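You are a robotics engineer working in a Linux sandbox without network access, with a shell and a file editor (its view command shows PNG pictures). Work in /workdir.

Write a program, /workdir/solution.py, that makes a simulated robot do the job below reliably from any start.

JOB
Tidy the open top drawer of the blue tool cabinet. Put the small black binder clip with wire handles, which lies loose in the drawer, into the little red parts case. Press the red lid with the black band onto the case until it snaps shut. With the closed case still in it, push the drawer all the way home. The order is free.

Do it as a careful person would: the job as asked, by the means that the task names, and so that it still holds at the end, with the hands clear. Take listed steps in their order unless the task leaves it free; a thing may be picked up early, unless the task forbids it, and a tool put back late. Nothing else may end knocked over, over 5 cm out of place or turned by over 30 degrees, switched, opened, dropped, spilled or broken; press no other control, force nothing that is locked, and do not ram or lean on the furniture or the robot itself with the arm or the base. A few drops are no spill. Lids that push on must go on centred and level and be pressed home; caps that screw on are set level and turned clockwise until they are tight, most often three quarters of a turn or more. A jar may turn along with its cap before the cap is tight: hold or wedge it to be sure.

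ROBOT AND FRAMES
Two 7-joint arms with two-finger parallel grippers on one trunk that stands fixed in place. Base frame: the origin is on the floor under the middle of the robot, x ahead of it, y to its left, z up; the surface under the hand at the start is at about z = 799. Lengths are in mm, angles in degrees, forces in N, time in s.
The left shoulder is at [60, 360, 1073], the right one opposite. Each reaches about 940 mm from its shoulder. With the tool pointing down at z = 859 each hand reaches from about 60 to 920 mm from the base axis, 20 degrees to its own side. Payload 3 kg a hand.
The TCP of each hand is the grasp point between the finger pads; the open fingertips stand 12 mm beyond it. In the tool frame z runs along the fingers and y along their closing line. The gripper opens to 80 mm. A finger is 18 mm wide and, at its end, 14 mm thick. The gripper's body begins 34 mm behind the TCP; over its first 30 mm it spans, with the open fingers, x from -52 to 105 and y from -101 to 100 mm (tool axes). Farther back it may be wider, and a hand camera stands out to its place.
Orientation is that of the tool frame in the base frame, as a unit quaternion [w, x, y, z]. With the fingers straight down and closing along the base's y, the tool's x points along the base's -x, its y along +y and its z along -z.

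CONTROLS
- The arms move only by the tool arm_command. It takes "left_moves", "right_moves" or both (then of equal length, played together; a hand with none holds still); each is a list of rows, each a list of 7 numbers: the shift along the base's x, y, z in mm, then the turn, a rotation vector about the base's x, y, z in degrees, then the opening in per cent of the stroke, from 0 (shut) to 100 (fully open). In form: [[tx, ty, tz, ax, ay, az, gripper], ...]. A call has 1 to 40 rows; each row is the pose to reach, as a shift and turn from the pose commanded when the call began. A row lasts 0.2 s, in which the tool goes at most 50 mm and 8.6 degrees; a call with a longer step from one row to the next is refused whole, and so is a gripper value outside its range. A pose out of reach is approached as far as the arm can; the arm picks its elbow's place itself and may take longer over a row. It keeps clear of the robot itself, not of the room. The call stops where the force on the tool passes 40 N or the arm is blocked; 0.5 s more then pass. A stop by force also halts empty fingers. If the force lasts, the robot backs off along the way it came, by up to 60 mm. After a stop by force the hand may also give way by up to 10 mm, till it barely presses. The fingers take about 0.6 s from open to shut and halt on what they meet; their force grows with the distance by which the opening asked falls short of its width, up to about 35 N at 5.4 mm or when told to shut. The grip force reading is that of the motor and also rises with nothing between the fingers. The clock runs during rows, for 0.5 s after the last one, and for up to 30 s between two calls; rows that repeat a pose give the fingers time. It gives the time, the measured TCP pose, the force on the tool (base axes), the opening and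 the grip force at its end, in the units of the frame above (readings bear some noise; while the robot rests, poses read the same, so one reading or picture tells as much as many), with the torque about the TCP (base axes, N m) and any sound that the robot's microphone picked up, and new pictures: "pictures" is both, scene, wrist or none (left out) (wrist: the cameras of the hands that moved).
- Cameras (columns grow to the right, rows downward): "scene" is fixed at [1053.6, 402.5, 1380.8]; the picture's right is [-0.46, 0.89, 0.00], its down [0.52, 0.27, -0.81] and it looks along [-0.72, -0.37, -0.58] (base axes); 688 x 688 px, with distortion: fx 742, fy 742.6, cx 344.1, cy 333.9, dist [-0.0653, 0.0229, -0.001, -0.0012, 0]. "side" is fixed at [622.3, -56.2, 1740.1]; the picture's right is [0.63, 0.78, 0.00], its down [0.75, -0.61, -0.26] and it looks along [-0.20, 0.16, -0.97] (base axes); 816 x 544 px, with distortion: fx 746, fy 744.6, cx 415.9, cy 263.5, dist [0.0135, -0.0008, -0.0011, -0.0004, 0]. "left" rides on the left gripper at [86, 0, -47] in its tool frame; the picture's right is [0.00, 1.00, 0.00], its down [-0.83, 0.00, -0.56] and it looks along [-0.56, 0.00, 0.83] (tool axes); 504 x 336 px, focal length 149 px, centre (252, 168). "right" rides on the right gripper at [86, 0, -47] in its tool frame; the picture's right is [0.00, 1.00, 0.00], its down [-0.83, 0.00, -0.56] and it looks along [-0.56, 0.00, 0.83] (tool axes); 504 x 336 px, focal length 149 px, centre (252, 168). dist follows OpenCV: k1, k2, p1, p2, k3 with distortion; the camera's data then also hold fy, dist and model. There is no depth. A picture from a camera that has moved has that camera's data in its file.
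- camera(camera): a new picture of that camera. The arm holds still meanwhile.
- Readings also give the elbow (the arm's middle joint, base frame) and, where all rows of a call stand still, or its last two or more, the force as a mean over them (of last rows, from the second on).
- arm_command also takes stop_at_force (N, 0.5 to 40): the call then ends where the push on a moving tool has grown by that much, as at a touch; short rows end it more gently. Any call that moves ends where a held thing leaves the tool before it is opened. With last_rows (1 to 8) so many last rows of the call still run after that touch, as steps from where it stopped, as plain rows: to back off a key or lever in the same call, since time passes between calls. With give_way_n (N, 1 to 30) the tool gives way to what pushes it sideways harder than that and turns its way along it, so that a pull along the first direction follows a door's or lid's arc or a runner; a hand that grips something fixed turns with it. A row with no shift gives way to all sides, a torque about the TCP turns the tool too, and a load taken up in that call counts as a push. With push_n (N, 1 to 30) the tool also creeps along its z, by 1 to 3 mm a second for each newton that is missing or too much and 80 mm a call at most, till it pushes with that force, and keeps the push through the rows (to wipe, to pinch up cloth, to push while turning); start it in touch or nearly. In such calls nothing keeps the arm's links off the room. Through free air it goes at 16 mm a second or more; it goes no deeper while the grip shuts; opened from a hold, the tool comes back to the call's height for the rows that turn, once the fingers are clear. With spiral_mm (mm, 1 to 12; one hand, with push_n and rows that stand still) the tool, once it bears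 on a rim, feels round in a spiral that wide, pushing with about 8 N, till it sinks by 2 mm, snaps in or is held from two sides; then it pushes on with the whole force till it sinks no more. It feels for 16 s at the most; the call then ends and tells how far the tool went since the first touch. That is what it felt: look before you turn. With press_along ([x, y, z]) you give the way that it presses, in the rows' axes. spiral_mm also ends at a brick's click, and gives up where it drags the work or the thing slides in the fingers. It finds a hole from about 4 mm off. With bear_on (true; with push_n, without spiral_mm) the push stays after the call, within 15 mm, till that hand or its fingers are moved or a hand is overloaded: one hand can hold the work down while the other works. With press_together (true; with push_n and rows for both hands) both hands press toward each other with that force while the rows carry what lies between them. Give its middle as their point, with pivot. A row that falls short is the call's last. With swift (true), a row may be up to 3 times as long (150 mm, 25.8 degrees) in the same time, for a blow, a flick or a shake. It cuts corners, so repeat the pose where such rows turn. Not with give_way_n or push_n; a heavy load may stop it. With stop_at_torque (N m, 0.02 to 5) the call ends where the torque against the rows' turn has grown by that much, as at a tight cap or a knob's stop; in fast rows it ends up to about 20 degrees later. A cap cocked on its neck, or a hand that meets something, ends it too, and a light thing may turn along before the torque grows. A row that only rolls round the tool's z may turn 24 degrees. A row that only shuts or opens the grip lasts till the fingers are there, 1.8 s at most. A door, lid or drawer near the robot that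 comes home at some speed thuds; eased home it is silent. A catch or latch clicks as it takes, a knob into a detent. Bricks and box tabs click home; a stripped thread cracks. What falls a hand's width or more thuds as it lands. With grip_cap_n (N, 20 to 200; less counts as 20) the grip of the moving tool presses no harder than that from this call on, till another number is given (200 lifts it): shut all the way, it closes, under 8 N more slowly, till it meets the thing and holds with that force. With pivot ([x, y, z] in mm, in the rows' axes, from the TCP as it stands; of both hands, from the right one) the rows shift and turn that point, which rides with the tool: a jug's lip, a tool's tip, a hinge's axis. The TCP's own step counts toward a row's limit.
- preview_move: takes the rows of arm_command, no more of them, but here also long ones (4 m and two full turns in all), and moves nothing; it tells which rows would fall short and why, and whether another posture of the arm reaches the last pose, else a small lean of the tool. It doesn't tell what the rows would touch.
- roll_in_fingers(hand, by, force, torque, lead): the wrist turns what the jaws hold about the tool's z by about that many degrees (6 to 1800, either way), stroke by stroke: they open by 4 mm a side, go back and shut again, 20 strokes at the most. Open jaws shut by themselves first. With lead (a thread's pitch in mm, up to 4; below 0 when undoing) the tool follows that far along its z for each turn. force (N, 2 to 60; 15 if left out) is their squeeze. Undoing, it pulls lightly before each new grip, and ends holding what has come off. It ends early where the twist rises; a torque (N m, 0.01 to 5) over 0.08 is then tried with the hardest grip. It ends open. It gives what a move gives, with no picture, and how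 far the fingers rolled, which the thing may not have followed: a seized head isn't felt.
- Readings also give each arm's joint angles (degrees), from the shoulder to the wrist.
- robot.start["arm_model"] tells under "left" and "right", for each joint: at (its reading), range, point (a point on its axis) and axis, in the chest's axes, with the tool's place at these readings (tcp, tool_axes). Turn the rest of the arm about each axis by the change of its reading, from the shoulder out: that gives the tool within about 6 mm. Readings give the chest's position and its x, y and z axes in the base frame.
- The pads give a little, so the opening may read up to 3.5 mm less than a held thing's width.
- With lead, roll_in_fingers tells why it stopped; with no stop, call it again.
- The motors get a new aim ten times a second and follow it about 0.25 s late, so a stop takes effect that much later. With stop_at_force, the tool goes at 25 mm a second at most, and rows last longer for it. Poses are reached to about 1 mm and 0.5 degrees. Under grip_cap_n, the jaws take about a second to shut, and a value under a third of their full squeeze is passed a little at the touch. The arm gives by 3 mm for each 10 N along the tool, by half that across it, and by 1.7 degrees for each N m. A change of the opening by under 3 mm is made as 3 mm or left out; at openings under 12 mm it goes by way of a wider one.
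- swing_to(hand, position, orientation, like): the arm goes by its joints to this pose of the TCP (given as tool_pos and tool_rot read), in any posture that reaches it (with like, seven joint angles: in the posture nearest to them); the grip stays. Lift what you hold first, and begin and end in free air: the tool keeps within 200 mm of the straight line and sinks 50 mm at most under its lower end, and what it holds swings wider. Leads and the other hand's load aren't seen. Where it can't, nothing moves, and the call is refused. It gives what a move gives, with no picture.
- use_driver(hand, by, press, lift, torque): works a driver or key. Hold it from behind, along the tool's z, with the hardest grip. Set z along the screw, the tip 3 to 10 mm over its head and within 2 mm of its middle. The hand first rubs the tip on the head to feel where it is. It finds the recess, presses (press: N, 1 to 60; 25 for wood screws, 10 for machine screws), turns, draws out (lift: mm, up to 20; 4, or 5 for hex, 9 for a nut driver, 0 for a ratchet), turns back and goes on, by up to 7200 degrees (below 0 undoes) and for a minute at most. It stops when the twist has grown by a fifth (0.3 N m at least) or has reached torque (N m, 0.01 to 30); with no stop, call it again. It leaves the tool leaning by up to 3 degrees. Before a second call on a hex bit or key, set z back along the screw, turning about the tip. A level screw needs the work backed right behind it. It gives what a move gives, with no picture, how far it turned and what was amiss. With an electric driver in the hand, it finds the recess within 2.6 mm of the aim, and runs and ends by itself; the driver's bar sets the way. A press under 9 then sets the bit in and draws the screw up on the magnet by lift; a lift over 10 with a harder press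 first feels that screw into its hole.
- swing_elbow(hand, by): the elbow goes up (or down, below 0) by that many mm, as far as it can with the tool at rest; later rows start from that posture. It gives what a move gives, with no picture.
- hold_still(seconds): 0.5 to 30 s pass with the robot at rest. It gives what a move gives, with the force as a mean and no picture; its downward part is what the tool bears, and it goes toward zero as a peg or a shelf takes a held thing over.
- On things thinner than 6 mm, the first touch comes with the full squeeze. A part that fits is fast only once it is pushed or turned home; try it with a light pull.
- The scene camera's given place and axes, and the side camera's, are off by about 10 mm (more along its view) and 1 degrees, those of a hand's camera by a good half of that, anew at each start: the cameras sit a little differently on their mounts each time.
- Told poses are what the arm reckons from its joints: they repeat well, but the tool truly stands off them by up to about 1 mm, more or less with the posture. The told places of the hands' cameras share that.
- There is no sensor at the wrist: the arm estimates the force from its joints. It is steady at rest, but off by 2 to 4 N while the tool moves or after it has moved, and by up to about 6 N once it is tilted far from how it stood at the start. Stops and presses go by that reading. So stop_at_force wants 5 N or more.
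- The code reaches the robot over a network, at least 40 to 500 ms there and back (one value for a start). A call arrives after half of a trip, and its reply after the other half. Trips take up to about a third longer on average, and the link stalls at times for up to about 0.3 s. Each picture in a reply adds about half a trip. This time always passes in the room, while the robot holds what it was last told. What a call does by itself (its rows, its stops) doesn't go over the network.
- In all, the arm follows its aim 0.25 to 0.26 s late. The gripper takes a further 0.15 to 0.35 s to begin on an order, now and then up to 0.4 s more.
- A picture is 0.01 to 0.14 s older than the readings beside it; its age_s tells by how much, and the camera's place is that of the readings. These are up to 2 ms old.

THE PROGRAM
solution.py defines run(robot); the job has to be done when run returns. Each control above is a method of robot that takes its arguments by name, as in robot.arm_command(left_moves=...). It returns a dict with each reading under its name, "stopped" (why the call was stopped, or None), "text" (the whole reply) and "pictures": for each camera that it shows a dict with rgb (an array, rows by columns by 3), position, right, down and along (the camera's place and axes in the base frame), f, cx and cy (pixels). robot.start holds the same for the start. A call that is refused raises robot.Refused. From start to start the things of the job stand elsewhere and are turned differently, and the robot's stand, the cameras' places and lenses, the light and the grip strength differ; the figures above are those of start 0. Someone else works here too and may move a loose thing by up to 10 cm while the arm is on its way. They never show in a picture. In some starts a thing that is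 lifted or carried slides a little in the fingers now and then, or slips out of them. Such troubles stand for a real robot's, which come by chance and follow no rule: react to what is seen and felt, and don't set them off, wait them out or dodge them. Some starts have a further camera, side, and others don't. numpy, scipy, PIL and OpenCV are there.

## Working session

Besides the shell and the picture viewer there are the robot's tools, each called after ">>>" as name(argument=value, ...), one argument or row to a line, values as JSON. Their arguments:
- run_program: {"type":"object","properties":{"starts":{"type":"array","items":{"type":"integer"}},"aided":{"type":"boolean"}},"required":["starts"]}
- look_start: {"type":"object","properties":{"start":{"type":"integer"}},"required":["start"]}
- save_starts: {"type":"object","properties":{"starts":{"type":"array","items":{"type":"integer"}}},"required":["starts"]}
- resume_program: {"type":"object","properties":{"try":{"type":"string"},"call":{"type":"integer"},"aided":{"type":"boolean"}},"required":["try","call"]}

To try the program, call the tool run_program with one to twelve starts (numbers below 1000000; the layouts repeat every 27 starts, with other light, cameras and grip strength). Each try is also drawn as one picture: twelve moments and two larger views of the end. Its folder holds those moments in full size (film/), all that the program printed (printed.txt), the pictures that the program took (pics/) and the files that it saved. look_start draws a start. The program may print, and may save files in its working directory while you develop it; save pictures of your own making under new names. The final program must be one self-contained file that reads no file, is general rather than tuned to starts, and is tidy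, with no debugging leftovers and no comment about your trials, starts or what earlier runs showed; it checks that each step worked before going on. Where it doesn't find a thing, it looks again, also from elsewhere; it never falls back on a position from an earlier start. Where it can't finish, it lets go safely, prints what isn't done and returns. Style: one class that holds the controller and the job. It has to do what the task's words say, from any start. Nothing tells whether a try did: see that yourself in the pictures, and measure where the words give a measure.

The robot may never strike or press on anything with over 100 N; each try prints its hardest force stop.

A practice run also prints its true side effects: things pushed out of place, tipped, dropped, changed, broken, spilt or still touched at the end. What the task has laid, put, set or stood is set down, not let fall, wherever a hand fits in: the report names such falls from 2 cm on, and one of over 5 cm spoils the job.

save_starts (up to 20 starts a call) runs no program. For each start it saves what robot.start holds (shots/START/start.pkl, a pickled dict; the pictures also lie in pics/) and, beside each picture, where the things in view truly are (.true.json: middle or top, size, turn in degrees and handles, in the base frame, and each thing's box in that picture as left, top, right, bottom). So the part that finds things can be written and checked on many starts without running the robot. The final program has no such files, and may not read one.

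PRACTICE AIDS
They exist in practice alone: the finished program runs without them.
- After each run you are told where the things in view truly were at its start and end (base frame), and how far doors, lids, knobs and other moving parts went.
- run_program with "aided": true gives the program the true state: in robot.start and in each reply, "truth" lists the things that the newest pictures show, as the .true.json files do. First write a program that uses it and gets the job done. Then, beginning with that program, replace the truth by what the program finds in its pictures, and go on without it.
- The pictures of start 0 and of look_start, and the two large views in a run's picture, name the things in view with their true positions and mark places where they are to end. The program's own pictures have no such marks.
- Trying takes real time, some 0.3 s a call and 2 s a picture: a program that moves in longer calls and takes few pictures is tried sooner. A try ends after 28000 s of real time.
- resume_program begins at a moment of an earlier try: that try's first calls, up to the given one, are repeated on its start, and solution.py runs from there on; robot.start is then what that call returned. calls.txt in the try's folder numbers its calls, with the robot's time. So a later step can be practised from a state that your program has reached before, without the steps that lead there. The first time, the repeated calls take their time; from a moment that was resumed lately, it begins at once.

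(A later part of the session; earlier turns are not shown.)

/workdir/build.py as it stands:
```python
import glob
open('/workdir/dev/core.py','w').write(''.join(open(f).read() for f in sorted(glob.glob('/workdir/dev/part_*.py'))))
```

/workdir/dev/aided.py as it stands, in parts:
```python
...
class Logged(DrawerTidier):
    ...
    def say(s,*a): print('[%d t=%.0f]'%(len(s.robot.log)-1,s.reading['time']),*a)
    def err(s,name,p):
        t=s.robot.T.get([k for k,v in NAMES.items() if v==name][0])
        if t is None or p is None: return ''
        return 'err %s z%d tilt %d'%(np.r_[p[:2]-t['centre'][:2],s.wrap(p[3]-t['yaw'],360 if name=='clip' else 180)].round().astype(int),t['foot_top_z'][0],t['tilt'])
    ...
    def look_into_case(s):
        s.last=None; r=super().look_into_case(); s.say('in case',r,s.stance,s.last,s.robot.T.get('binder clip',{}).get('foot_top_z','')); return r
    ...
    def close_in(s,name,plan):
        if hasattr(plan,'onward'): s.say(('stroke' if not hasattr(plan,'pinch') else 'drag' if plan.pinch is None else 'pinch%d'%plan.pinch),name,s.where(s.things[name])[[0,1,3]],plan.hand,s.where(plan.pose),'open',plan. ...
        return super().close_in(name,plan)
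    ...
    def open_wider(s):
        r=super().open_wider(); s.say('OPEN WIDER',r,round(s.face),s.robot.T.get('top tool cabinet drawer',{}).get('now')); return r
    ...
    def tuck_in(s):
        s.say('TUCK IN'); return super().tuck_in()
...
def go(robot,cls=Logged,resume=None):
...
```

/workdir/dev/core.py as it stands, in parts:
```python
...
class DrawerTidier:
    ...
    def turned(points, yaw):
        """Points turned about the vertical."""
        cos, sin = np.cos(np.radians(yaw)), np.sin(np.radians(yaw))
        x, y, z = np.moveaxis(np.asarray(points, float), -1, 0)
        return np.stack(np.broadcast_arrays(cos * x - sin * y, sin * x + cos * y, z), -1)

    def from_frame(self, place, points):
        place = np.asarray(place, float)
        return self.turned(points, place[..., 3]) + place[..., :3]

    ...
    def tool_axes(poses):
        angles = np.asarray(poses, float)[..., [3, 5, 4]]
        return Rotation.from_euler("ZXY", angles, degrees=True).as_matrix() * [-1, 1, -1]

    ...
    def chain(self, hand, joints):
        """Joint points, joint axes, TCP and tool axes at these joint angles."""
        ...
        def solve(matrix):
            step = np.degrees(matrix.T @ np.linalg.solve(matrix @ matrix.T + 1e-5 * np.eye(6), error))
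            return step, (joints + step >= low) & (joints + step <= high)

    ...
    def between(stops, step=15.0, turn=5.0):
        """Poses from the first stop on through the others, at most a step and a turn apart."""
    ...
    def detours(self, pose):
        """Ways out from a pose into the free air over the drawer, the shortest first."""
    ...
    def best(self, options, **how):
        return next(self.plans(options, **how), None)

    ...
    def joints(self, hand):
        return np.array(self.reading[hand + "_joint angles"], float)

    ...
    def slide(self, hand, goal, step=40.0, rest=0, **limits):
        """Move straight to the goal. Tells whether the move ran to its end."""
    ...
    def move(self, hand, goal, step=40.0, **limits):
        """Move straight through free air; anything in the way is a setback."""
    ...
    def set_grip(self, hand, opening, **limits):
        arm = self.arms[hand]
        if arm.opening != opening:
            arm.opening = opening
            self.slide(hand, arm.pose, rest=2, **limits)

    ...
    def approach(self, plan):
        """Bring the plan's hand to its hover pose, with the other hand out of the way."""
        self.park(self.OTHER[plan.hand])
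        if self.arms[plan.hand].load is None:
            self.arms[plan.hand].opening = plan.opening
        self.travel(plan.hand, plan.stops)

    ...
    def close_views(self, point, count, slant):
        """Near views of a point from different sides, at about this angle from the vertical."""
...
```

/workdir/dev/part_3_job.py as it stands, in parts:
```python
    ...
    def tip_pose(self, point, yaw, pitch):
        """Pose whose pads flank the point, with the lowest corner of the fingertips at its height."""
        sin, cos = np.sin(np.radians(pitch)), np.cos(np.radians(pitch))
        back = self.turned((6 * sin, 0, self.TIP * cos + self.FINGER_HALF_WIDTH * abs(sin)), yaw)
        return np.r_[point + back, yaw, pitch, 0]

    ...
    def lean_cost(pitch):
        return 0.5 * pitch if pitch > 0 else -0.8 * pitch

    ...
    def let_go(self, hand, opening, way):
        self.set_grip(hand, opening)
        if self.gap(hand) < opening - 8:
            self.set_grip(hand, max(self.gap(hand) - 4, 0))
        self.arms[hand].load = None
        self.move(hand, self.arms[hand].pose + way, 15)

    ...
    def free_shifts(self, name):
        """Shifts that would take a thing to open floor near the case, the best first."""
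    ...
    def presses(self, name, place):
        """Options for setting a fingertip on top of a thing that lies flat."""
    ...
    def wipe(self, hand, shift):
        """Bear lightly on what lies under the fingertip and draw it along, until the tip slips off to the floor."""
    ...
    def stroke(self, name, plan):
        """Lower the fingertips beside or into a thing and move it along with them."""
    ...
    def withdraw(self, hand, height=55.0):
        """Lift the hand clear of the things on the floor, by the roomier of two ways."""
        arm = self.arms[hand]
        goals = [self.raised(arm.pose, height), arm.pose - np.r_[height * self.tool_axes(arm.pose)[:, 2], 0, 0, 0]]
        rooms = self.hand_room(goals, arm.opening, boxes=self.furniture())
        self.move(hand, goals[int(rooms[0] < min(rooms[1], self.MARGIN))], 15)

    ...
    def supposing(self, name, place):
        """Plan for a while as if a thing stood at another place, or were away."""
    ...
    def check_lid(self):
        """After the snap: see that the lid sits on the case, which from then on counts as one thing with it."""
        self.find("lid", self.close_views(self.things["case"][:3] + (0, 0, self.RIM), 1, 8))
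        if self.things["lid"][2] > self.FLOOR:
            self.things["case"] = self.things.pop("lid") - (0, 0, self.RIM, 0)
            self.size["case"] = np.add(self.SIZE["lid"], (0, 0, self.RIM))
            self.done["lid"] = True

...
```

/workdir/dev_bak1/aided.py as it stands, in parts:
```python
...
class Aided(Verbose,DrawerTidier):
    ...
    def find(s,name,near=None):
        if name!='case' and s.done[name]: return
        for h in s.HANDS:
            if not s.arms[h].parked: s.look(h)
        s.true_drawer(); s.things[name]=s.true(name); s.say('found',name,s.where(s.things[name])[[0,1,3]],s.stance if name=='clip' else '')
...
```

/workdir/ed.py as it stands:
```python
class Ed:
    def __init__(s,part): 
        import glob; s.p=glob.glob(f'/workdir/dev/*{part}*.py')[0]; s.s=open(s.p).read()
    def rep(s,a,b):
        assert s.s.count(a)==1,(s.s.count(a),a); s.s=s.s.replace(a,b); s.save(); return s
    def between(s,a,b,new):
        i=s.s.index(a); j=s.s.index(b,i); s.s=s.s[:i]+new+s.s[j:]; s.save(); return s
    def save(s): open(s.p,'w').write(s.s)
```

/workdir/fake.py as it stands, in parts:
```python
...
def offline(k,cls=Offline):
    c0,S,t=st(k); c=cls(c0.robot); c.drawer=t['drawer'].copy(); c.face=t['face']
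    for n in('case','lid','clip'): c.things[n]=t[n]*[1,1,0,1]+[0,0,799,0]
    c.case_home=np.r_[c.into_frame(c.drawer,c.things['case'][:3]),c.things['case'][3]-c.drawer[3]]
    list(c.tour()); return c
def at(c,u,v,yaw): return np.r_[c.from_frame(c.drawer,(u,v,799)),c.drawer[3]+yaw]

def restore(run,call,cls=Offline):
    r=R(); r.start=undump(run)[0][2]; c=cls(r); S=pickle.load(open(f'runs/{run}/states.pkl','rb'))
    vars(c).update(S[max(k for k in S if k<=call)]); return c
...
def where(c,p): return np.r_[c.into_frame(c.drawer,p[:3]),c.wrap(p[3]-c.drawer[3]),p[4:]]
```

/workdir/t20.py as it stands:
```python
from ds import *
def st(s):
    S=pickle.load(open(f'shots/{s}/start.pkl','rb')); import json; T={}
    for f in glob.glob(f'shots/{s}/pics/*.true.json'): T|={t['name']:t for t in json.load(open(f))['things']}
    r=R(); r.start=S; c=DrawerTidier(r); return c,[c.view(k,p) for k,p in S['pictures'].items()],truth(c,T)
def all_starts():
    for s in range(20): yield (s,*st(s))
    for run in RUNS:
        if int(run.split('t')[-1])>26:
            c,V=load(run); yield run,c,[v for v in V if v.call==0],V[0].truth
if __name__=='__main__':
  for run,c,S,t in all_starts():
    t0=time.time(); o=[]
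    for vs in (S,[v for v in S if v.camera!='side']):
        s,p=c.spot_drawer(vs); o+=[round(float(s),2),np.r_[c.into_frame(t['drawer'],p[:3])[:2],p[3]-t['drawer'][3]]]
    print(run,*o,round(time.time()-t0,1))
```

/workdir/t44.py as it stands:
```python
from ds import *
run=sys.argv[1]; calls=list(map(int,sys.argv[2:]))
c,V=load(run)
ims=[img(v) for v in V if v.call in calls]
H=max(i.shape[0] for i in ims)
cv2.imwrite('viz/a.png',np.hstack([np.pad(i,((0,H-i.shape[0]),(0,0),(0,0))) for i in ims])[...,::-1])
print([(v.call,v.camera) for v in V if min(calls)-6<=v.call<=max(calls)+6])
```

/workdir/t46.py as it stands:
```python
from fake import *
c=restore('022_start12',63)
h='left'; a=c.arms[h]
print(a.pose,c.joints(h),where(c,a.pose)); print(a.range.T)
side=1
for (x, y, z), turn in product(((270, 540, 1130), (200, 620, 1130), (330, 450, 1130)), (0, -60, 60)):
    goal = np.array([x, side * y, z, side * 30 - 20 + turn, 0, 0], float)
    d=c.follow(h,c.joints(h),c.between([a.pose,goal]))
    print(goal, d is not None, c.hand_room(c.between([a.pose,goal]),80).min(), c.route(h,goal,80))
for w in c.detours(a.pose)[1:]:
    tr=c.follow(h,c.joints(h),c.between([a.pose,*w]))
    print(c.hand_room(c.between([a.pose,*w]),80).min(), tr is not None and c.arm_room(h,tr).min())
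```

>>> resume_program(
  try="025_start33",
  call=51,
  aided=true,
)

```text
start 33: the program ran to its end; ended at 1028 s after 492 calls; force stops 0; side effects: none; picture: runs/028_start33/film.png
truly, at the start (base frame, mm): binder clip middle [593.0, 95.0, 807.0], turned -133.0 degrees; red fuse case middle [471.0, 88.0, 819.0], turned 35.0 degrees; top tool cabinet drawer middle [531.0, 36.0, 841.0], slid to 330.0 (shut 0.0, open 375.0); lab oven door middle [686.0, 186.0, 1315.0], turned to 0.0 degrees (shut 0.0, open 110.0); lab oven heat dial middle [784.0, 63.0, 1032.0], turned to -0.0 degrees (shut 0.0, open 270.0); fuse case lid middle [658.0, -49.0, 806.0], turned 135.0 degrees
truly, at the end (base frame, mm): binder clip middle [442.0, 58.0, 811.0], turned 128.0 degrees; red fuse case middle [442.0, 60.0, 819.0], turned 35.0 degrees; top tool cabinet drawer middle [503.0, 8.0, 841.0], slid to 369.4 (shut 0.0, open 375.0); fuse case lid middle [433.0, 144.0, 825.0], turned -91.0 degrees; lab oven heat dial middle [784.0, 63.0, 1032.0], turned to -0.0 degrees (shut 0.0, open 270.0)
truly, parts that move: top tool cabinet drawer slides from 0 (shut) to 375 (open) mm: 330 at the start, 329.9 to 369.4 on the way, 369.4 at the end; lab oven door turns from 0 (shut) to 110 (open) degrees: 0 at the start, 0 to 0 on the way, 0 at the end; lab oven heat dial turns from 0 (shut) to 270 (open) degrees: -0 at the start, -0 to -0 on the way, -0 at the end; third tool cabinet drawer slides from 0 (shut) to 375 (open) mm: 0 at the start, 0 to 0 on the way, 0 at the end; second tool cabinet drawer slides from 0 (shut) to 375 (open) mm: 0 at the start, 0 to 0 on the way, 0 at the end
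STUCK | setbacks 8 leant 0 cpu 65 s
```

```bash
cd /workdir && cut -c1-140 runs/028_start33/log.txt | grep -v " conf " | sed 's/  */ /g' | head -70
```

```text
[4 t=122] in case True lying 0.45 0.24 0.25 [803.0, 820.0]
[4 t=122] pick lid left [ 131.4 -149.1 815.4 -89.9 -10. 0. ] w 52
[15 t=141] === DROP case 15 8 20 61 -> [-14.4 -6.9] [839.0, 852.0] tilt 0
[20 t=145] found lid [112. 84.7 9.8] 0.82 err [0 0 0] z839 tilt 0
[20 t=145] pick lid left [ 112. 84.7 854. -170.2 0. 0. ] w 52
no drop plan
[31 t=159] === DROP case 60 0 0 61 -> [-98.8 -9.1] [799.0, 812.0] tilt 0
[36 t=162] found lid [195.5 71.5 170.1] 0.90 err [0 0 0] z799 tilt 0
[36 t=162] pick lid left [195.5 71.5 814. 170.1 0. 0. ] w 52
no drop plan
[47 t=177] === DROP case 75 10 30 61 -> [-100.2 -13. ] [799.0, 812.0] tilt 0
[52 t=180] found lid [197.4 75.5 18.5] 0.84 err [0 0 0] z799 tilt 0
[52 t=180] pick lid left [ 197.4 75.5 814. -161.5 0. 0. ] w 52
[63 t=195] === DROP case 10 42 10 61 -> [-0.4 55.2] [799.0, 812.0] tilt 0
[69 t=202] found lid [ 86.6 25.6 173.4] 0.81 err [0 0 0] z799 tilt 0
[69 t=202] drag lid [ 86.6 25.6 173.4] left [127.3 49.1 824.5 -60. 0. 0. ] open 80.0 by [ 53.6 -45. 0. ]
[86 t=223] found lid [140.6 -19.6 173.6] 0.86 err [-1 0 0] z799 tilt 0
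[86 t=223] pick lid left [142.6 -19.8 816.4 -6.4 20. 0. ] w 52
[97 t=241] === DROP case 50 30 45 61 -> [-40.4 -74.1] [799.0, 852.0] tilt 23
[102 t=244] NOT FOUND lid 0.33 
[107 t=255] NOT FOUND lid 0.34 
[112 t=264] NOT FOUND lid 0.36 
[116 t=270] NOT FOUND lid 0.45 
[120 t=278] NOT FOUND lid 0.36 
[124 t=285] NOT FOUND lid 0.26 
[130 t=302] NOT FOUND lid 0.36 
[134 t=311] NOT FOUND lid 0.34 
[138 t=317] NOT FOUND lid 0.33 
[144 t=332] NOT FOUND lid 0.36 
[148 t=340] NOT FOUND lid 0.37 
[156 t=354] OPEN WIDER True 351 369.4
Setback: the lid is nowhere to be seen
[159 t=354] NOT FOUND lid 0.00 
[163 t=369] NOT FOUND lid 0.00 
[167 t=373] NOT FOUND lid 0.39 
[171 t=379] NOT FOUND lid 0.32 
[175 t=384] NOT FOUND lid 0.30 
[179 t=390] NOT FOUND lid 0.36 
[187 t=412] NOT FOUND lid 0.40 
Setback: no clear way to park the left hand
[192 t=416] NOT FOUND lid 0.31 
[197 t=423] NOT FOUND lid 0.31 
[202 t=437] NOT FOUND lid 0.31 
[206 t=444] NOT FOUND lid 0.46 
[210 t=452] NOT FOUND lid 0.34 
[214 t=456] NOT FOUND lid 0.32 
[221 t=478] NOT FOUND lid 0.29 
[227 t=492] NOT FOUND lid 0.34 
[231 t=496] NOT FOUND lid 0.38 
[236 t=509] NOT FOUND lid 0.44 
[240 t=520] NOT FOUND lid 0.38 
[240 t=520] OPEN WIDER False 351 369.4
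Setback: the lid is nowhere to be seen
[245 t=524] NOT FOUND lid 0.33 
[252 t=540] NOT FOUND lid 0.37 
[256 t=544] NOT FOUND lid 0.38 
[258 t=545] NOT FOUND lid 0.00 
[262 t=552] NOT FOUND lid 0.35 
[266 t=556] NOT FOUND lid 0.30 
[272 t=575] NOT FOUND lid 0.30 
[280 t=600] NOT FOUND lid 0.29 
[286 t=612] NOT FOUND lid 0.31 
[290 t=621] NOT FOUND lid 0.29 
[294 t=627] NOT FOUND lid 0.49 
[294 t=627] OPEN WIDER False 351 369.4
Setback: the lid is nowhere to be seen
[299 t=630] NOT FOUND lid 0.47 
[307 t=654] NOT FOUND lid 0.35 
[312 t=665] NOT FOUND lid 0.36 
[317 t=673] NOT FOUND lid 0.36 
```

```bash
cd /workdir && python3 t44.py 028_start33 102 107 116 && sed -i "s/'022_start12',63/'028_start33',187/" t46.py && python3 t46.py
```

```text
[(97, 'left'), (98, 'scene'), (99, 'left'), (100, 'side'), (102, 'left'), (105, 'left'), (107, 'left'), (110, 'left'), (112, 'left'), (114, 'left'), (116, 'left'), (118, 'left'), (120, 'left'), (122, 'left')]
[503.  176.6 897.5  25.1   0.    0. ] [-47.3  15.2  68.  140.4 -24.4  36.2  65.2] [220.6 119.3 897.5 -20.    0.    0. ]
[[-164.  -99. -164.    6. -164.  -33. -209.]
 [ 164.   99.  164.  174.  164.  179.  119.]]
[ 270.  540. 1130.   10.    0.    0.] False 37.696239739309966 None
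[ 270.  540. 1130.  -50.    0.    0.] False 27.652862724007164 None
[ 270.  540. 1130.   70.    0.    0.] False 30.0697216278838 None
[ 200.  620. 1130.   10.    0.    0.] False 38.63102888876689 None
[ 200.  620. 1130.  -50.    0.    0.] False 36.655189420519655 None
[ 200.  620. 1130.   70.    0.    0.] False 38.10361416897314 None
[ 330.  450. 1130.   10.    0.    0.] False 32.26566065476389 None
[ 330.  450. 1130.  -50.    0.    0.] False 15.728401278797978 None
[ 330.  450. 1130.   70.    0.    0.] False 18.073936051118935 None
47.53178982885881 81.00932387150974
59.532474496253656 False
59.532474496253656 False
59.532474496253656 False
73.5077983311073 False
70.17400609163755 83.824499734342
73.22091126920971 False
```

View /workdir/viz/a.png

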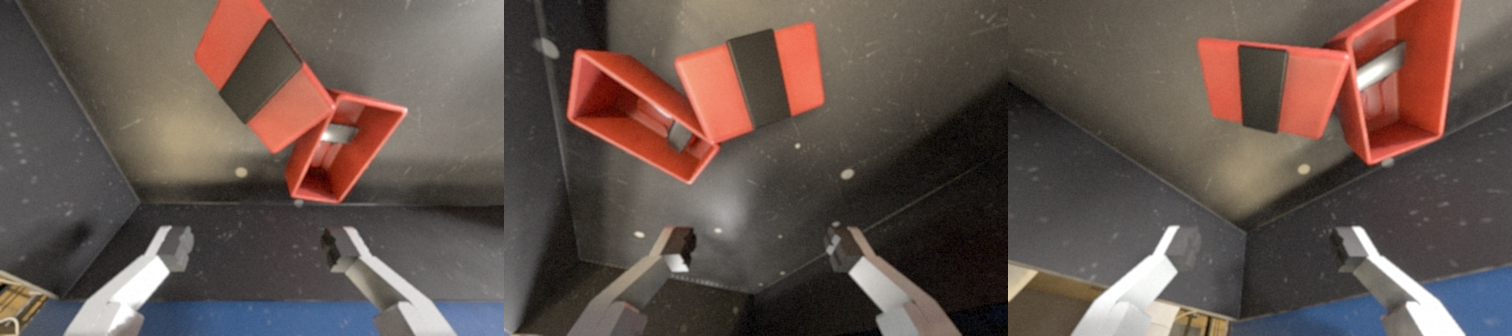

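```bash
cd /workdir && cat > t52.py <<'E'
from fake import *
c=restore('028_start33',187); h='left'; a=c.arms[h]
np.set_printoptions(precision=0,suppress=True)
def fol(joints,poses):
    low, high = a.range.T + [[8], [-8]]
    for i,(pose, goal) in enumerate(zip(poses, c.tool_axes(poses))):
        points, axes, tcp, tool = c.chain(h, joints)
        error = np.r_[(pose[:3] - tcp) / 1000, np.cross(tool.T, goal.T).sum(0) / 2]
        J = np.r_[np.cross(axes, (tcp - points) / 1000).T, axes.T]
        step = np.degrees(J.T @ np.linalg.solve(J @ J.T + 1e-5 * np.eye(6), error)); joints=joints+step
        if i%4==0: print(pose[:3],joints,abs(step).max().round(),points[3])
goal=np.array([270,540,1130,10,0,0.])
fol(c.joints(h),c.between([a.pose,goal]))
print(); fol(c.joints(h),c.between([a.pose,*c.detours(a.pose)[6],goal]))
E
python3 t52.py
```

```text
[496. 188. 905.] [-53.  12.  73. 143. -20.  36.  61.] 6.0 [ 193.  391. 1370.]
[468. 232. 933.] [-91.  24. 106. 149. -33.  44.  64.] 6.0 [ 126.  464. 1375.]
[439. 276. 961.] [-107.   35.  117.  153.  -40.   52.   63.] 3.0 [  99.  512. 1359.]
[411. 320. 989.] [-119.   47.  124.  157.  -43.   62.   59.] 3.0 [  40.  558. 1332.]
[ 383.  364. 1017.] [-128.   57.  129.  159.  -43.   72.   52.] 3.0 [ -22.  583. 1297.]
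[ 355.  408. 1045.] [-136.   67.  133.  159.  -43.   81.   45.] 2.0 [ -77.  590. 1259.]
[ 326.  452. 1074.] [-142.   74.  136.  158.  -42.   90.   36.] 2.0 [-121.  585. 1225.]
[ 298.  496. 1102.] [-146.   79.  137.  154.  -42.   98.   28.] 2.0 [-152.  575. 1197.]
[ 270.  540. 1130.] [-149.   83.  139.  149.  -43.  106.   20.] 2.0 [-172.  564. 1179.]

[495. 169. 907.] [-50.  13.  72. 141. -21.  37.  64.] 4.0 [ 193.  391. 1370.]
[464. 137. 943.] [-81.  14. 109. 143. -21.  41.  69.] 15.0 [ 139.  341. 1389.]
[432. 106. 979.] [-83.  19. 118. 143. -23.  48.  76.] 2.0 [ 142.  411. 1385.]
[ 401.   74. 1015.] [-84.  23. 126. 142. -23.  55.  83.] 2.0 [ 136.  430. 1383.]
[ 369.   42. 1051.] [-83.  25. 132. 139. -22.  60.  88.] 1.0 [ 133.  437. 1382.]
[ 354.   78. 1066.] [-88.  34. 136. 143. -26.  65.  89.] 3.0 [ 127.  470. 1373.]
[ 343.  136. 1074.] [-95.  45. 139. 149. -30.  71.  86.] 3.0 [ 107.  531. 1347.]
[ 333.  193. 1082.] [-102.   56.  141.  153.  -33.   78.   82.] 3.0 [  75.  582. 1312.]
[ 322.  251. 1090.] [-108.   66.  142.  156.  -35.   86.   76.] 3.0 [  35.  619. 1270.]
[ 312.  309. 1098.] [-115.   76.  142.  158.  -36.   94.   68.] 2.0 [  -7.  641. 1225.]
[ 301.  367. 1106.] [-121.   84.  142.  157.  -39.  102.   60.] 2.0 [ -46.  648. 1183.]
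[ 291.  424. 1114.] [-126.   90.  141.  155.  -42.  109.   51.] 2.0 [ -78.  647. 1146.]
[ 280.  482. 1122.] [-130.   94.  140.  152.  -45.  115.   42.] 2.0 [ -99.  641. 1118.]
[ 270.  540. 1130.] [-132.   97.  139.  147.  -50.  121.   33.] 2.0 [-112.  636. 1099.]
```

```bash
cd /workdir && cat > t53.py <<'E'
from fake import *
fails=n=0
for k in map(int,sys.argv[1:]):
    c=offline(k); rng=np.random.default_rng(k)
    for i in range(45):
        p=at(c,rng.uniform(40,280),rng.uniform(-250,250),0)
        try:
            V=c.close_views(p[:3],1,rng.choice([8,33])); n+=1
            if not V: print('no view',where(c,p))
        except RuntimeError as e:
            fails+=1; h='left' if 'left' in str(e) else 'right'; print(k,i,e,c.joints(h).round(),where(c,c.arms[h].pose).round())
print(fails,n)
E
python3 - <<'E'
from ed import Ed
e=Ed('1_robot')
e.rep("if abs(step).max() > 16 or not within.all():","if (abs(step) > self.JOINT_STEPS).any() or not within.all():")
e=Ed('0_head')
e.rep('''    LEANS = ''','''    JOINT_STEPS = (36, 16, 36, 16, 16, 16, 16)  # the most that each joint may turn between two checked poses
    LEANS = ''')
E
python3 build.py; python3 t46.py | sed -n 4,12p | cut -c1-90; (timeout 560 python3 t53.py 6 12 0 2 > o1.txt 2>&1 &) ; timeout 560 python3 t53.py 7 17 5 8 > o2.txt 2>&1; sleep 20; cat o1.txt o2.txt
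```

```text
[ 270.  540. 1130.   10.    0.    0.] False 37.696239739309966 [array([503. , 176.6, 967.5
[ 270.  540. 1130.  -50.    0.    0.] False 27.652862724007164 None
[ 270.  540. 1130.   70.    0.    0.] False 30.0697216278838 [array([503. , 176.6, 967.5, 
[ 200.  620. 1130.   10.    0.    0.] False 38.63102888876689 None
[ 200.  620. 1130.  -50.    0.    0.] False 36.655189420519655 None
[ 200.  620. 1130.   70.    0.    0.] False 38.10361416897314 None
[ 330.  450. 1130.   10.    0.    0.] False 32.26566065476389 [array([503. , 176.6, 967.5,
[ 330.  450. 1130.  -50.    0.    0.] False 15.728401278797978 [array([503. , 176.6, 967.5
[ 330.  450. 1130.   70.    0.    0.] False 18.073936051118935 [array([503. , 176.6, 967.5
6 8 IK [120. -16. -94. 120. -21.  53.  11.] [  20. -170. 1060.  -20.   -8.    0.]
2 36 IK [  1. -29.   9. 163. -15.  41.  80.] [  70. -228.  985.  -60.  -15.    0.]
2 178
0 180
```

```bash
cd /workdir && python3 - <<'E'
from ed import Ed
e=Ed('3_job')
e.between('''    def drag(self''','''        hand, arm = plan.hand, self.arms[plan.hand]
        pose = self.close_in(name, plan)
        del''','''    def plan_drag(self, name, options, shifts):
        """A plan for the first of the shifts that one of the options allows."""
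        for shift in shifts:
            for option in options:
                option.onward = [np.r_[shift, 0, 0, 0]]
            plan = self.best(options, touch=(name, "floor"), rise=65, tries=12)
            if plan is not None:
                return plan
        return None

    def drag(self, name, options, shifts):
        """Move a thing over the floor, pinched or under a fingertip. Tells whether there was a way to try."""
        plan = self.plan_drag(name, options, shifts)
        if plan is None:
            return False
''')
e.rep('''        del self.things[name]
        shift = np.r_[shift, 0, 0, 0]
''','''        del self.things[name]
''')
e.rep('''        hand, arm = plan.hand, self.arms[plan.hand]
        pose = self.close_in(name, plan)
        del''','''        hand, arm, shift = plan.hand, self.arms[plan.hand], plan.onward[0]
        pose = self.close_in(name, plan)
        del''')
e.rep('''        """Draw the clip or the lid to open floor, pinched or under a fingertip, in a new way each time."""''','''        """Draw the clip or the lid to open floor, in a new way each time."""''')
e.rep("self.drag(name, options, self.free_shifts(name)[:16:2])","self.drag(name, options, self.free_shifts(name))")
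e.rep("for shift in self.free_shifts(\"case\")[:16:2]:","for shift in self.free_shifts(\"case\"):")
e.rep('''                       for length in (40, 70, 100, 130) for bearing in range(0, 360, 20)), key=demerit)''','''                       for length in (40, 70, 100, 130) for bearing in range(0, 360, 20)), key=demerit)[:16:2]''')
e.rep('''    def lay_down(self):''','''    def slide_off(self, place):
        """Draw a lid that leans on something toward open floor, so that it comes to lie flat."""
        place[2] = self.FLOOR
        with self.supposing("lid", place):
            plan = self.plan_drag("lid", self.presses("lid", place), self.free_shifts("lid"))
        if plan is not None:
            self.approach(plan)
            self.set_grip(plan.hand, plan.opening)
            self.things.pop("case")
            self.slide(plan.hand, plan.pose, 2, stop_at_force=5)
            self.wipe(plan.hand, plan.onward[0])
            self.withdraw(plan.hand)

    def lay_down(self):''')
e.between('''    def tuck_in(self):''','''    def stroke(self''','''    def sweep(self, name, start, end):
        """Pass the fingertips closely over the case or the lid, from one spot on its long axis to another."""
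        place = self.things[name]
        way = np.r_[self.turned((end - start, 0, 0), place[3]), 0, 0, 0]
        point = self.from_frame(place, (start, 0, self.size[name][2] + 4))
        plan = self.best([SimpleNamespace(pose=self.tip_pose(point, place[3] + yaw, pitch), opening=0, onward=[way],
                                          cost=yaw % 180 / 9 + self.lean_cost(pitch))
                          for yaw, pitch in product(range(0, 360, 45), (0, 15, -15))], touch=(name,), rise=35)
        if plan is not None:
            self.approach(plan)
            self.set_grip(plan.hand, 0)
            self.move(plan.hand, plan.pose, stop_at_force=8)
            self.slide(plan.hand, plan.pose + way, 6)
            self.withdraw(plan.hand, 35)
        return plan is not None

''')
e.rep('''                self.let_go(hand, plan.opening, (plan.hover - plan.pose) * 1.5)
                self.check_lid()
                return
''','''                self.snapped = True
                self.let_go(hand, plan.opening, (plan.hover - plan.pose) * 1.5)
                return
''')
e.rep('''            self.done["lid"] = True
''','''            self.done["lid"] = True
        self.snapped = False
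''')
e.between('''        if "case" not in self.things and not self.done["case"]:''','''    def step(self):''','''        if self.snapped:
            self.check_lid()
        if "case" not in self.things and not self.done["case"]:
            self.find("case")
        if "lid" not in self.things and not self.done["lid"]:
            self.find("lid")
        if "clip" not in self.things and not self.done["clip"]:
            if self.stance == "jammed":
                self.sweep("case", 70, -2)
                self.sweep("case", -70, 2)
            if not (self.lifted and self.look_into_case()):
                self.find("clip")

''')
e=Ed('0_head')
e.rep('''        self.lifted = False
''','''        self.lifted = False
        self.snapped = False
''')
e=Ed('2_see')
e.rep('''            self.things[name] = place
        return name in self.things
''','''            self.things[name] = place
        elif name == "lid" and score > 0.25 and self.held and not self.snapped:
            self.slide_off(place)
            raise RuntimeError("the lid does not lie flat")
        return name in self.things
''')
e.rep('''                self.open_wider()
                raise RuntimeError(f"the {name} is nowhere''','''                if name == "clip" and self.lifted:  # it may have fallen onto the lid
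                    self.sweep("lid", 70, -60) or self.sweep("lid", -70, 60)
                    del self.things["lid"]
                self.open_wider()
                raise RuntimeError(f"the {name} is nowhere''')
e=Ed('aided')
e.between("    def tuck_in","    def shut_drawer","""    def sweep(s,*a):
        r=super().sweep(*a); s.say('SWEEP',*a,r); return r
    def slide_off(s,p):
        s.say('SLIDE OFF',s.last,s.err('lid',p)); return super().slide_off(p)
""")
E
python3 build.py; cat > solution.py <<'E'
import sys; sys.path.insert(0,'/workdir/dev')
import aided,exp_drop
class C(exp_drop.Drop):
    NAME='lid'; DROPS=[('case',50,30,45,61),('case',0,32,0,61),('case',55,0,90,61),('case',0,36,80,61),('case',30,38,20,61),('case',48,0,0,61),('case',25,20,60,61),('case',0,28,5,61),('case',40,28,-30,61),('case',10,50,70,61)]
def run(robot): aided.go(robot,C,resume=('025_start33',51))
E
```

```text
(no output)
```

>>> resume_program(
  try="025_start33",
  call=51,
  aided=true,
)

```text
start 33: the program ran to its end; ended at 639 s after 280 calls; force stops 0; side effects: none; picture: runs/029_start33/film.png
truly, at the start (base frame, mm): binder clip middle [593.0, 95.0, 807.0], turned -133.0 degrees; red fuse case middle [471.0, 88.0, 819.0], turned 35.0 degrees; top tool cabinet drawer middle [531.0, 36.0, 841.0], slid to 330.0 (shut 0.0, open 375.0); lab oven door middle [686.0, 186.0, 1315.0], turned to 0.0 degrees (shut 0.0, open 110.0); lab oven heat dial middle [784.0, 63.0, 1032.0], turned to -0.0 degrees (shut 0.0, open 270.0); fuse case lid middle [658.0, -49.0, 806.0], turned 135.0 degrees
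truly, at the end (base frame, mm): binder clip middle [442.0, 58.0, 811.0], turned 127.0 degrees; red fuse case middle [443.0, 60.0, 819.0], turned 35.0 degrees; top tool cabinet drawer middle [503.0, 8.0, 841.0], slid to 369.4 (shut 0.0, open 375.0); fuse case lid middle [535.0, 43.0, 806.0], turned 30.0 degrees; lab oven heat dial middle [784.0, 63.0, 1032.0], turned to -0.0 degrees (shut 0.0, open 270.0); lab oven door middle [686.0, 186.0, 1315.0], turned to 0.0 degrees (shut 0.0, open 110.0); second tool cabinet drawer middle [764.0, 269.0, 694.0], slid to 0.0 (shut 0.0, open 375.0)
truly, parts that move: top tool cabinet drawer slides from 0 (shut) to 375 (open) mm: 330 at the start, 329.9 to 369.4 on the way, 369.4 at the end; lab oven door turns from 0 (shut) to 110 (open) degrees: 0 at the start, 0 to 0 on the way, 0 at the end; lab oven heat dial turns from 0 (shut) to 270 (open) degrees: -0 at the start, -0 to -0 on the way, -0 at the end; third tool cabinet drawer slides from 0 (shut) to 375 (open) mm: 0 at the start, 0 to 0 on the way, 0 at the end; second tool cabinet drawer slides from 0 (shut) to 375 (open) mm: 0 at the start, 0 to 0 on the way, 0 at the end
STUCK | setbacks 10 leant 0 cpu 28 s
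```

```bash
cd /workdir && cut -c1-140 runs/029_start33/log.txt | grep -v " conf " | sed 's/  */ /g' | head -70
```

```text
[4 t=122] in case True lying 0.46 0.25 0.24 [803.0, 820.0]
[4 t=122] pick lid left [ 131.4 -149.1 815.4 -89.9 -10. 0. ] w 52
[15 t=141] === DROP case 50 30 45 61 -> [-46.9 -62.4] [799.0, 857.0] tilt 26
[20 t=145] SLIDE OFF 0.31 err [6 0 4] z799 tilt 26
Setback: the lid does not lie flat
[32 t=165] found case [ 95.9 79.2 169.7] 0.89 err [-1 -1 0] z799 tilt 0
[35 t=165] NOT FOUND lid 0.00 
[38 t=173] NOT FOUND lid 0.00 
[43 t=185] SLIDE OFF 0.45 err [ 5 -3 3] z799 tilt 26
Setback: the lid does not lie flat
[56 t=210] found case [ 95.6 79.6 169.9] 0.86 err [-1 0 0] z799 tilt 0
[61 t=213] found lid [182.9 172.4 32.3] 0.85 err [0 1 0] z799 tilt 0
[61 t=213] pick lid left [ 182.9 172.4 814. -147.7 0. 0. ] w 52
[72 t=229] === DROP case 0 32 0 61 -> [ 1.9 79.5] [799.0, 812.0] tilt 180
[77 t=234] SLIDE OFF 0.37 err [ -3 47 -89] z799 tilt 180
Setback: the lid does not lie flat
[91 t=259] found case [ 96.1 79.8 169.7] 0.87 err [-1 1 0] z799 tilt 0
[94 t=259] NOT FOUND lid 0.00 
[96 t=264] NOT FOUND lid 0.00 
[99 t=273] NOT FOUND lid 0.00 
[101 t=275] NOT FOUND lid 0.00 
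[103 t=281] NOT FOUND lid 0.00 
[105 t=283] NOT FOUND lid 0.00 
[109 t=298] NOT FOUND lid 0.00 
[112 t=304] NOT FOUND lid 0.00 
[114 t=307] NOT FOUND lid 0.00 
[116 t=312] NOT FOUND lid 0.00 
[118 t=314] NOT FOUND lid 0.00 
[126 t=327] OPEN WIDER True 350 369.4
Setback: the lid is nowhere to be seen
[129 t=327] NOT FOUND lid 0.00 
[133 t=341] NOT FOUND lid 0.00 
[136 t=350] NOT FOUND lid 0.00 
[138 t=353] NOT FOUND lid 0.00 
[140 t=359] NOT FOUND lid 0.00 
[142 t=361] NOT FOUND lid 0.00 
[146 t=375] NOT FOUND lid 0.00 
[148 t=379] NOT FOUND lid 0.00 
[150 t=381] NOT FOUND lid 0.00 
[152 t=386] NOT FOUND lid 0.00 
[154 t=389] NOT FOUND lid 0.00 
[154 t=389] OPEN WIDER False 350 369.4
Setback: the lid is nowhere to be seen
[157 t=389] NOT FOUND lid 0.00 
[160 t=400] NOT FOUND lid 0.00 
[163 t=409] NOT FOUND lid 0.00 
[165 t=412] NOT FOUND lid 0.00 
[167 t=417] NOT FOUND lid 0.00 
[169 t=420] NOT FOUND lid 0.00 
[173 t=432] NOT FOUND lid 0.00 
[175 t=437] NOT FOUND lid 0.00 
[177 t=440] NOT FOUND lid 0.00 
[179 t=445] NOT FOUND lid 0.00 
[181 t=448] NOT FOUND lid 0.00 
[181 t=448] OPEN WIDER False 350 369.4
Setback: the lid is nowhere to be seen
[186 t=452] NOT FOUND lid 0.17 
[189 t=460] NOT FOUND lid 0.00 
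[192 t=469] NOT FOUND lid 0.00 
[194 t=471] NOT FOUND lid 0.00 
[196 t=477] NOT FOUND lid 0.00 
[198 t=479] NOT FOUND lid 0.00 
[202 t=491] NOT FOUND lid 0.00 
[204 t=495] NOT FOUND lid 0.00 
[206 t=497] NOT FOUND lid 0.00 
[208 t=503] NOT FOUND lid 0.00 
[210 t=505] NOT FOUND lid 0.00 
[210 t=505] OPEN WIDER False 350 369.4
Setback: the lid is nowhere to be seen
[213 t=505] NOT FOUND lid 0.00 
```

```bash
cd /workdir && cat > solution.py <<'E'
import sys; sys.path.insert(0,'/workdir/dev')
import aided,exp_drop
class C(exp_drop.Drop):
    NAME='clip'
def run(robot):
    x=robot.start['truth']; y=[t for t in x if 'case' in t['name'] and 'lid' not in t['name']][0]['centre'][0]
    C.DROPS={471:[('lid',0,0,20,55),('lid',10,25,0,55),('case',0,38,0,55),('case',0,36,90,55),('case',52,0,90,55),('case',0,0,0,55),('case',0,0,0,55)],
     697:[('lid',40,0,90,55),('lid',10,25,180,55),('case',0,42,180,55),('case',55,0,0,55),('case',10,25,90,55),('case',0,10,0,55)],
     529:[('lid',25,10,60,55),('case',30,34,120,55),('case',20,40,200,55),('case',45,0,0,55),('case',0,20,180,55),('case',30,10,40,55)],
     654:[('case',45,25,45,55),('case',0,30,0,55),('case',60,0,-90,55),('case',35,0,90,55),('case',0,0,10,55)]}[round(y)]
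    aided.go(robot,C)
E
```

```text
(no output)
```

>>> run_program(
  starts=[33,46,30,39],
  aided=true,
)

```text
start 33: the program ran to its end; ended at 643 s after 268 calls; force stops 0; side effects: none; picture: runs/030_start33/film.png
truly, at the start (base frame, mm): binder clip middle [593.0, 95.0, 807.0], turned -133.0 degrees; red fuse case middle [471.0, 88.0, 819.0], turned 35.0 degrees; top tool cabinet drawer middle [531.0, 36.0, 841.0], slid to 330.0 (shut 0.0, open 375.0); lab oven door middle [686.0, 186.0, 1315.0], turned to 0.0 degrees (shut 0.0, open 110.0); lab oven heat dial middle [784.0, 63.0, 1032.0], turned to -0.0 degrees (shut 0.0, open 270.0); fuse case lid middle [658.0, -49.0, 806.0], turned 135.0 degrees
truly, at the end (base frame, mm): binder clip middle [596.0, 84.0, 816.0], turned -168.0 degrees; red fuse case middle [471.0, 69.0, 819.0], turned 35.0 degrees; top tool cabinet drawer middle [503.0, 8.0, 841.0], slid to 369.3 (shut 0.0, open 375.0); fuse case lid middle [584.0, 118.0, 806.0], turned 152.0 degrees; lab oven heat dial middle [784.0, 63.0, 1032.0], turned to -0.0 degrees (shut 0.0, open 270.0)
truly, parts that move: top tool cabinet drawer slides from 0 (shut) to 375 (open) mm: 330 at the start, 330 to 369.5 on the way, 369.3 at the end; lab oven door turns from 0 (shut) to 110 (open) degrees: 0 at the start, 0 to 0 on the way, 0 at the end; lab oven heat dial turns from 0 (shut) to 270 (open) degrees: -0 at the start, -0 to -0 on the way, -0 at the end; second tool cabinet drawer slides from 0 (shut) to 375 (open) mm: 0 at the start, 0 to 0 on the way, 0 at the end
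STUCK | setbacks 5 leant 0 cpu 176 s

start 46: the program ran to its end; ended at 639 s after 243 calls; force stops 0; side effects: none; picture: runs/030_start46/film.png
truly, at the start (base frame, mm): binder clip middle [472.0, 9.0, 807.0], turned 131.0 degrees; red fuse case middle [697.0, -8.0, 819.0], turned 122.0 degrees; top tool cabinet drawer middle [566.0, -1.0, 841.0], slid to 330.0 (shut 0.0, open 375.0); lab oven heat dial middle [593.0, -254.0, 1032.0], turned to -0.0 degrees (shut 0.0, open 270.0); lab oven door middle [716.0, -155.0, 1315.0], turned to 0.0 degrees (shut 0.0, open 110.0); fuse case lid middle [481.0, -127.0, 806.0], turned 45.0 degrees
truly, at the end (base frame, mm): binder clip middle [386.0, -167.0, 819.0], turned 135.0 degrees; red fuse case middle [669.0, 20.0, 819.0], turned 122.0 degrees; top tool cabinet drawer middle [538.0, 28.0, 841.0], slid to 370.2 (shut 0.0, open 375.0); fuse case lid middle [381.0, -171.0, 806.0], turned 46.0 degrees; lab oven heat dial middle [593.0, -254.0, 1032.0], turned to -0.0 degrees (shut 0.0, open 270.0); second tool cabinet drawer middle [800.0, -234.0, 694.0], slid to 0.0 (shut 0.0, open 375.0)
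truly, parts that move: top tool cabinet drawer slides from 0 (shut) to 375 (open) mm: 330 at the start, 329.9 to 370.2 on the way, 370.2 at the end; lab oven heat dial turns from 0 (shut) to 270 (open) degrees: -0 at the start, -0 to -0 on the way, -0 at the end; lab oven door turns from 0 (shut) to 110 (open) degrees: 0 at the start, 0 to 0 on the way, 0 at the end; second tool cabinet drawer slides from 0 (shut) to 375 (open) mm: 0 at the start, 0 to 0 on the way, 0 at the end
STUCK | setbacks 8 leant 0 cpu 126 s

start 30: the program ran to its end; ended at 384 s after 232 calls; force stops 0; side effects: none; picture: runs/030_start30/film.png
truly, at the start (base frame, mm): binder clip middle [451.0, 55.0, 807.0], turned -51.0 degrees; red fuse case middle [529.0, 86.0, 819.0], turned 90.0 degrees; top tool cabinet drawer middle [501.0, 50.0, 841.0], slid to 330.0 (shut 0.0, open 375.0); lab oven heat dial middle [699.0, -110.0, 1032.0], turned to -0.0 degrees (shut 0.0, open 270.0); lab oven door middle [716.0, 47.0, 1315.0], turned to 0.0 degrees (shut 0.0, open 110.0); fuse case lid middle [530.0, -100.0, 806.0], turned 90.0 degrees
truly, at the end (base frame, mm): binder clip middle [571.0, -100.0, 812.0], turned 109.0 degrees; red fuse case middle [576.0, 3.0, 819.0], turned 90.0 degrees; top tool cabinet drawer middle [501.0, 50.0, 841.0], slid to 329.8 (shut 0.0, open 375.0); fuse case lid middle [622.0, -127.0, 806.0], turned 90.0 degrees; lab oven heat dial middle [699.0, -110.0, 1032.0], turned to -0.0 degrees (shut 0.0, open 270.0)
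truly, parts that move: top tool cabinet drawer slides from 0 (shut) to 375 (open) mm: 330 at the start, 329.8 to 330 on the way, 329.8 at the end; lab oven heat dial turns from 0 (shut) to 270 (open) degrees: -0 at the start, -0 to -0 on the way, -0 at the end; lab oven door turns from 0 (shut) to 110 (open) degrees: 0 at the start, 0 to 0 on the way, 0 at the end
STUCK | setbacks 3 leant 0 cpu 52 s

start 39: the program ran to its end; ended at 508 s after 256 calls; force stops 0; side effects: none; picture: runs/030_start39/film.png
truly, at the start (base frame, mm): binder clip middle [558.0, 136.0, 807.0], turned -43.0 degrees; red fuse case middle [654.0, 45.0, 819.0], turned -15.0 degrees; top tool cabinet drawer middle [566.0, 70.0, 841.0], slid to 330.0 (shut 0.0, open 375.0); lab oven heat dial middle [593.0, -183.0, 1032.0], turned to -0.0 degrees (shut 0.0, open 270.0); fuse case lid middle [481.0, -57.0, 806.0], turned 45.0 degrees; lab oven door middle [716.0, -85.0, 1315.0], turned to 0.0 degrees (shut 0.0, open 110.0)
truly, at the end (base frame, mm): binder clip middle [655.0, 50.0, 828.0], turned 163.0 degrees; red fuse case middle [647.0, 47.0, 819.0], turned -17.0 degrees; top tool cabinet drawer middle [567.0, 69.0, 841.0], slid to 329.1 (shut 0.0, open 375.0); fuse case lid middle [481.0, -57.0, 806.0], turned 45.0 degrees; lab oven heat dial middle [593.0, -183.0, 1032.0], turned to -0.0 degrees (shut 0.0, open 270.0); second tool cabinet drawer middle [800.0, -163.0, 694.0], slid to 0.0 (shut 0.0, open 375.0); lab oven door middle [716.0, -85.0, 1315.0], turned to 0.0 degrees (shut 0.0, open 110.0); third tool cabinet drawer middle [800.0, -163.0, 547.0], slid to 0.0 (shut 0.0, open 375.0)
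truly, parts that move: top tool cabinet drawer slides from 0 (shut) to 375 (open) mm: 330 at the start, 329.1 to 330 on the way, 329.1 at the end; lab oven heat dial turns from 0 (shut) to 270 (open) degrees: -0 at the start, -0 to -0 on the way, -0 at the end; lab oven door turns from 0 (shut) to 110 (open) degrees: 0 at the start, 0 to 0 on the way, 0 at the end; second tool cabinet drawer slides from 0 (shut) to 375 (open) mm: 0 at the start, 0 to 0 on the way, 0 at the end; third tool cabinet drawer slides from 0 (shut) to 375 (open) mm: 0 at the start, 0 to 0 on the way, 0 at the end
STUCK | setbacks 1 leant 0 cpu 64 s
```

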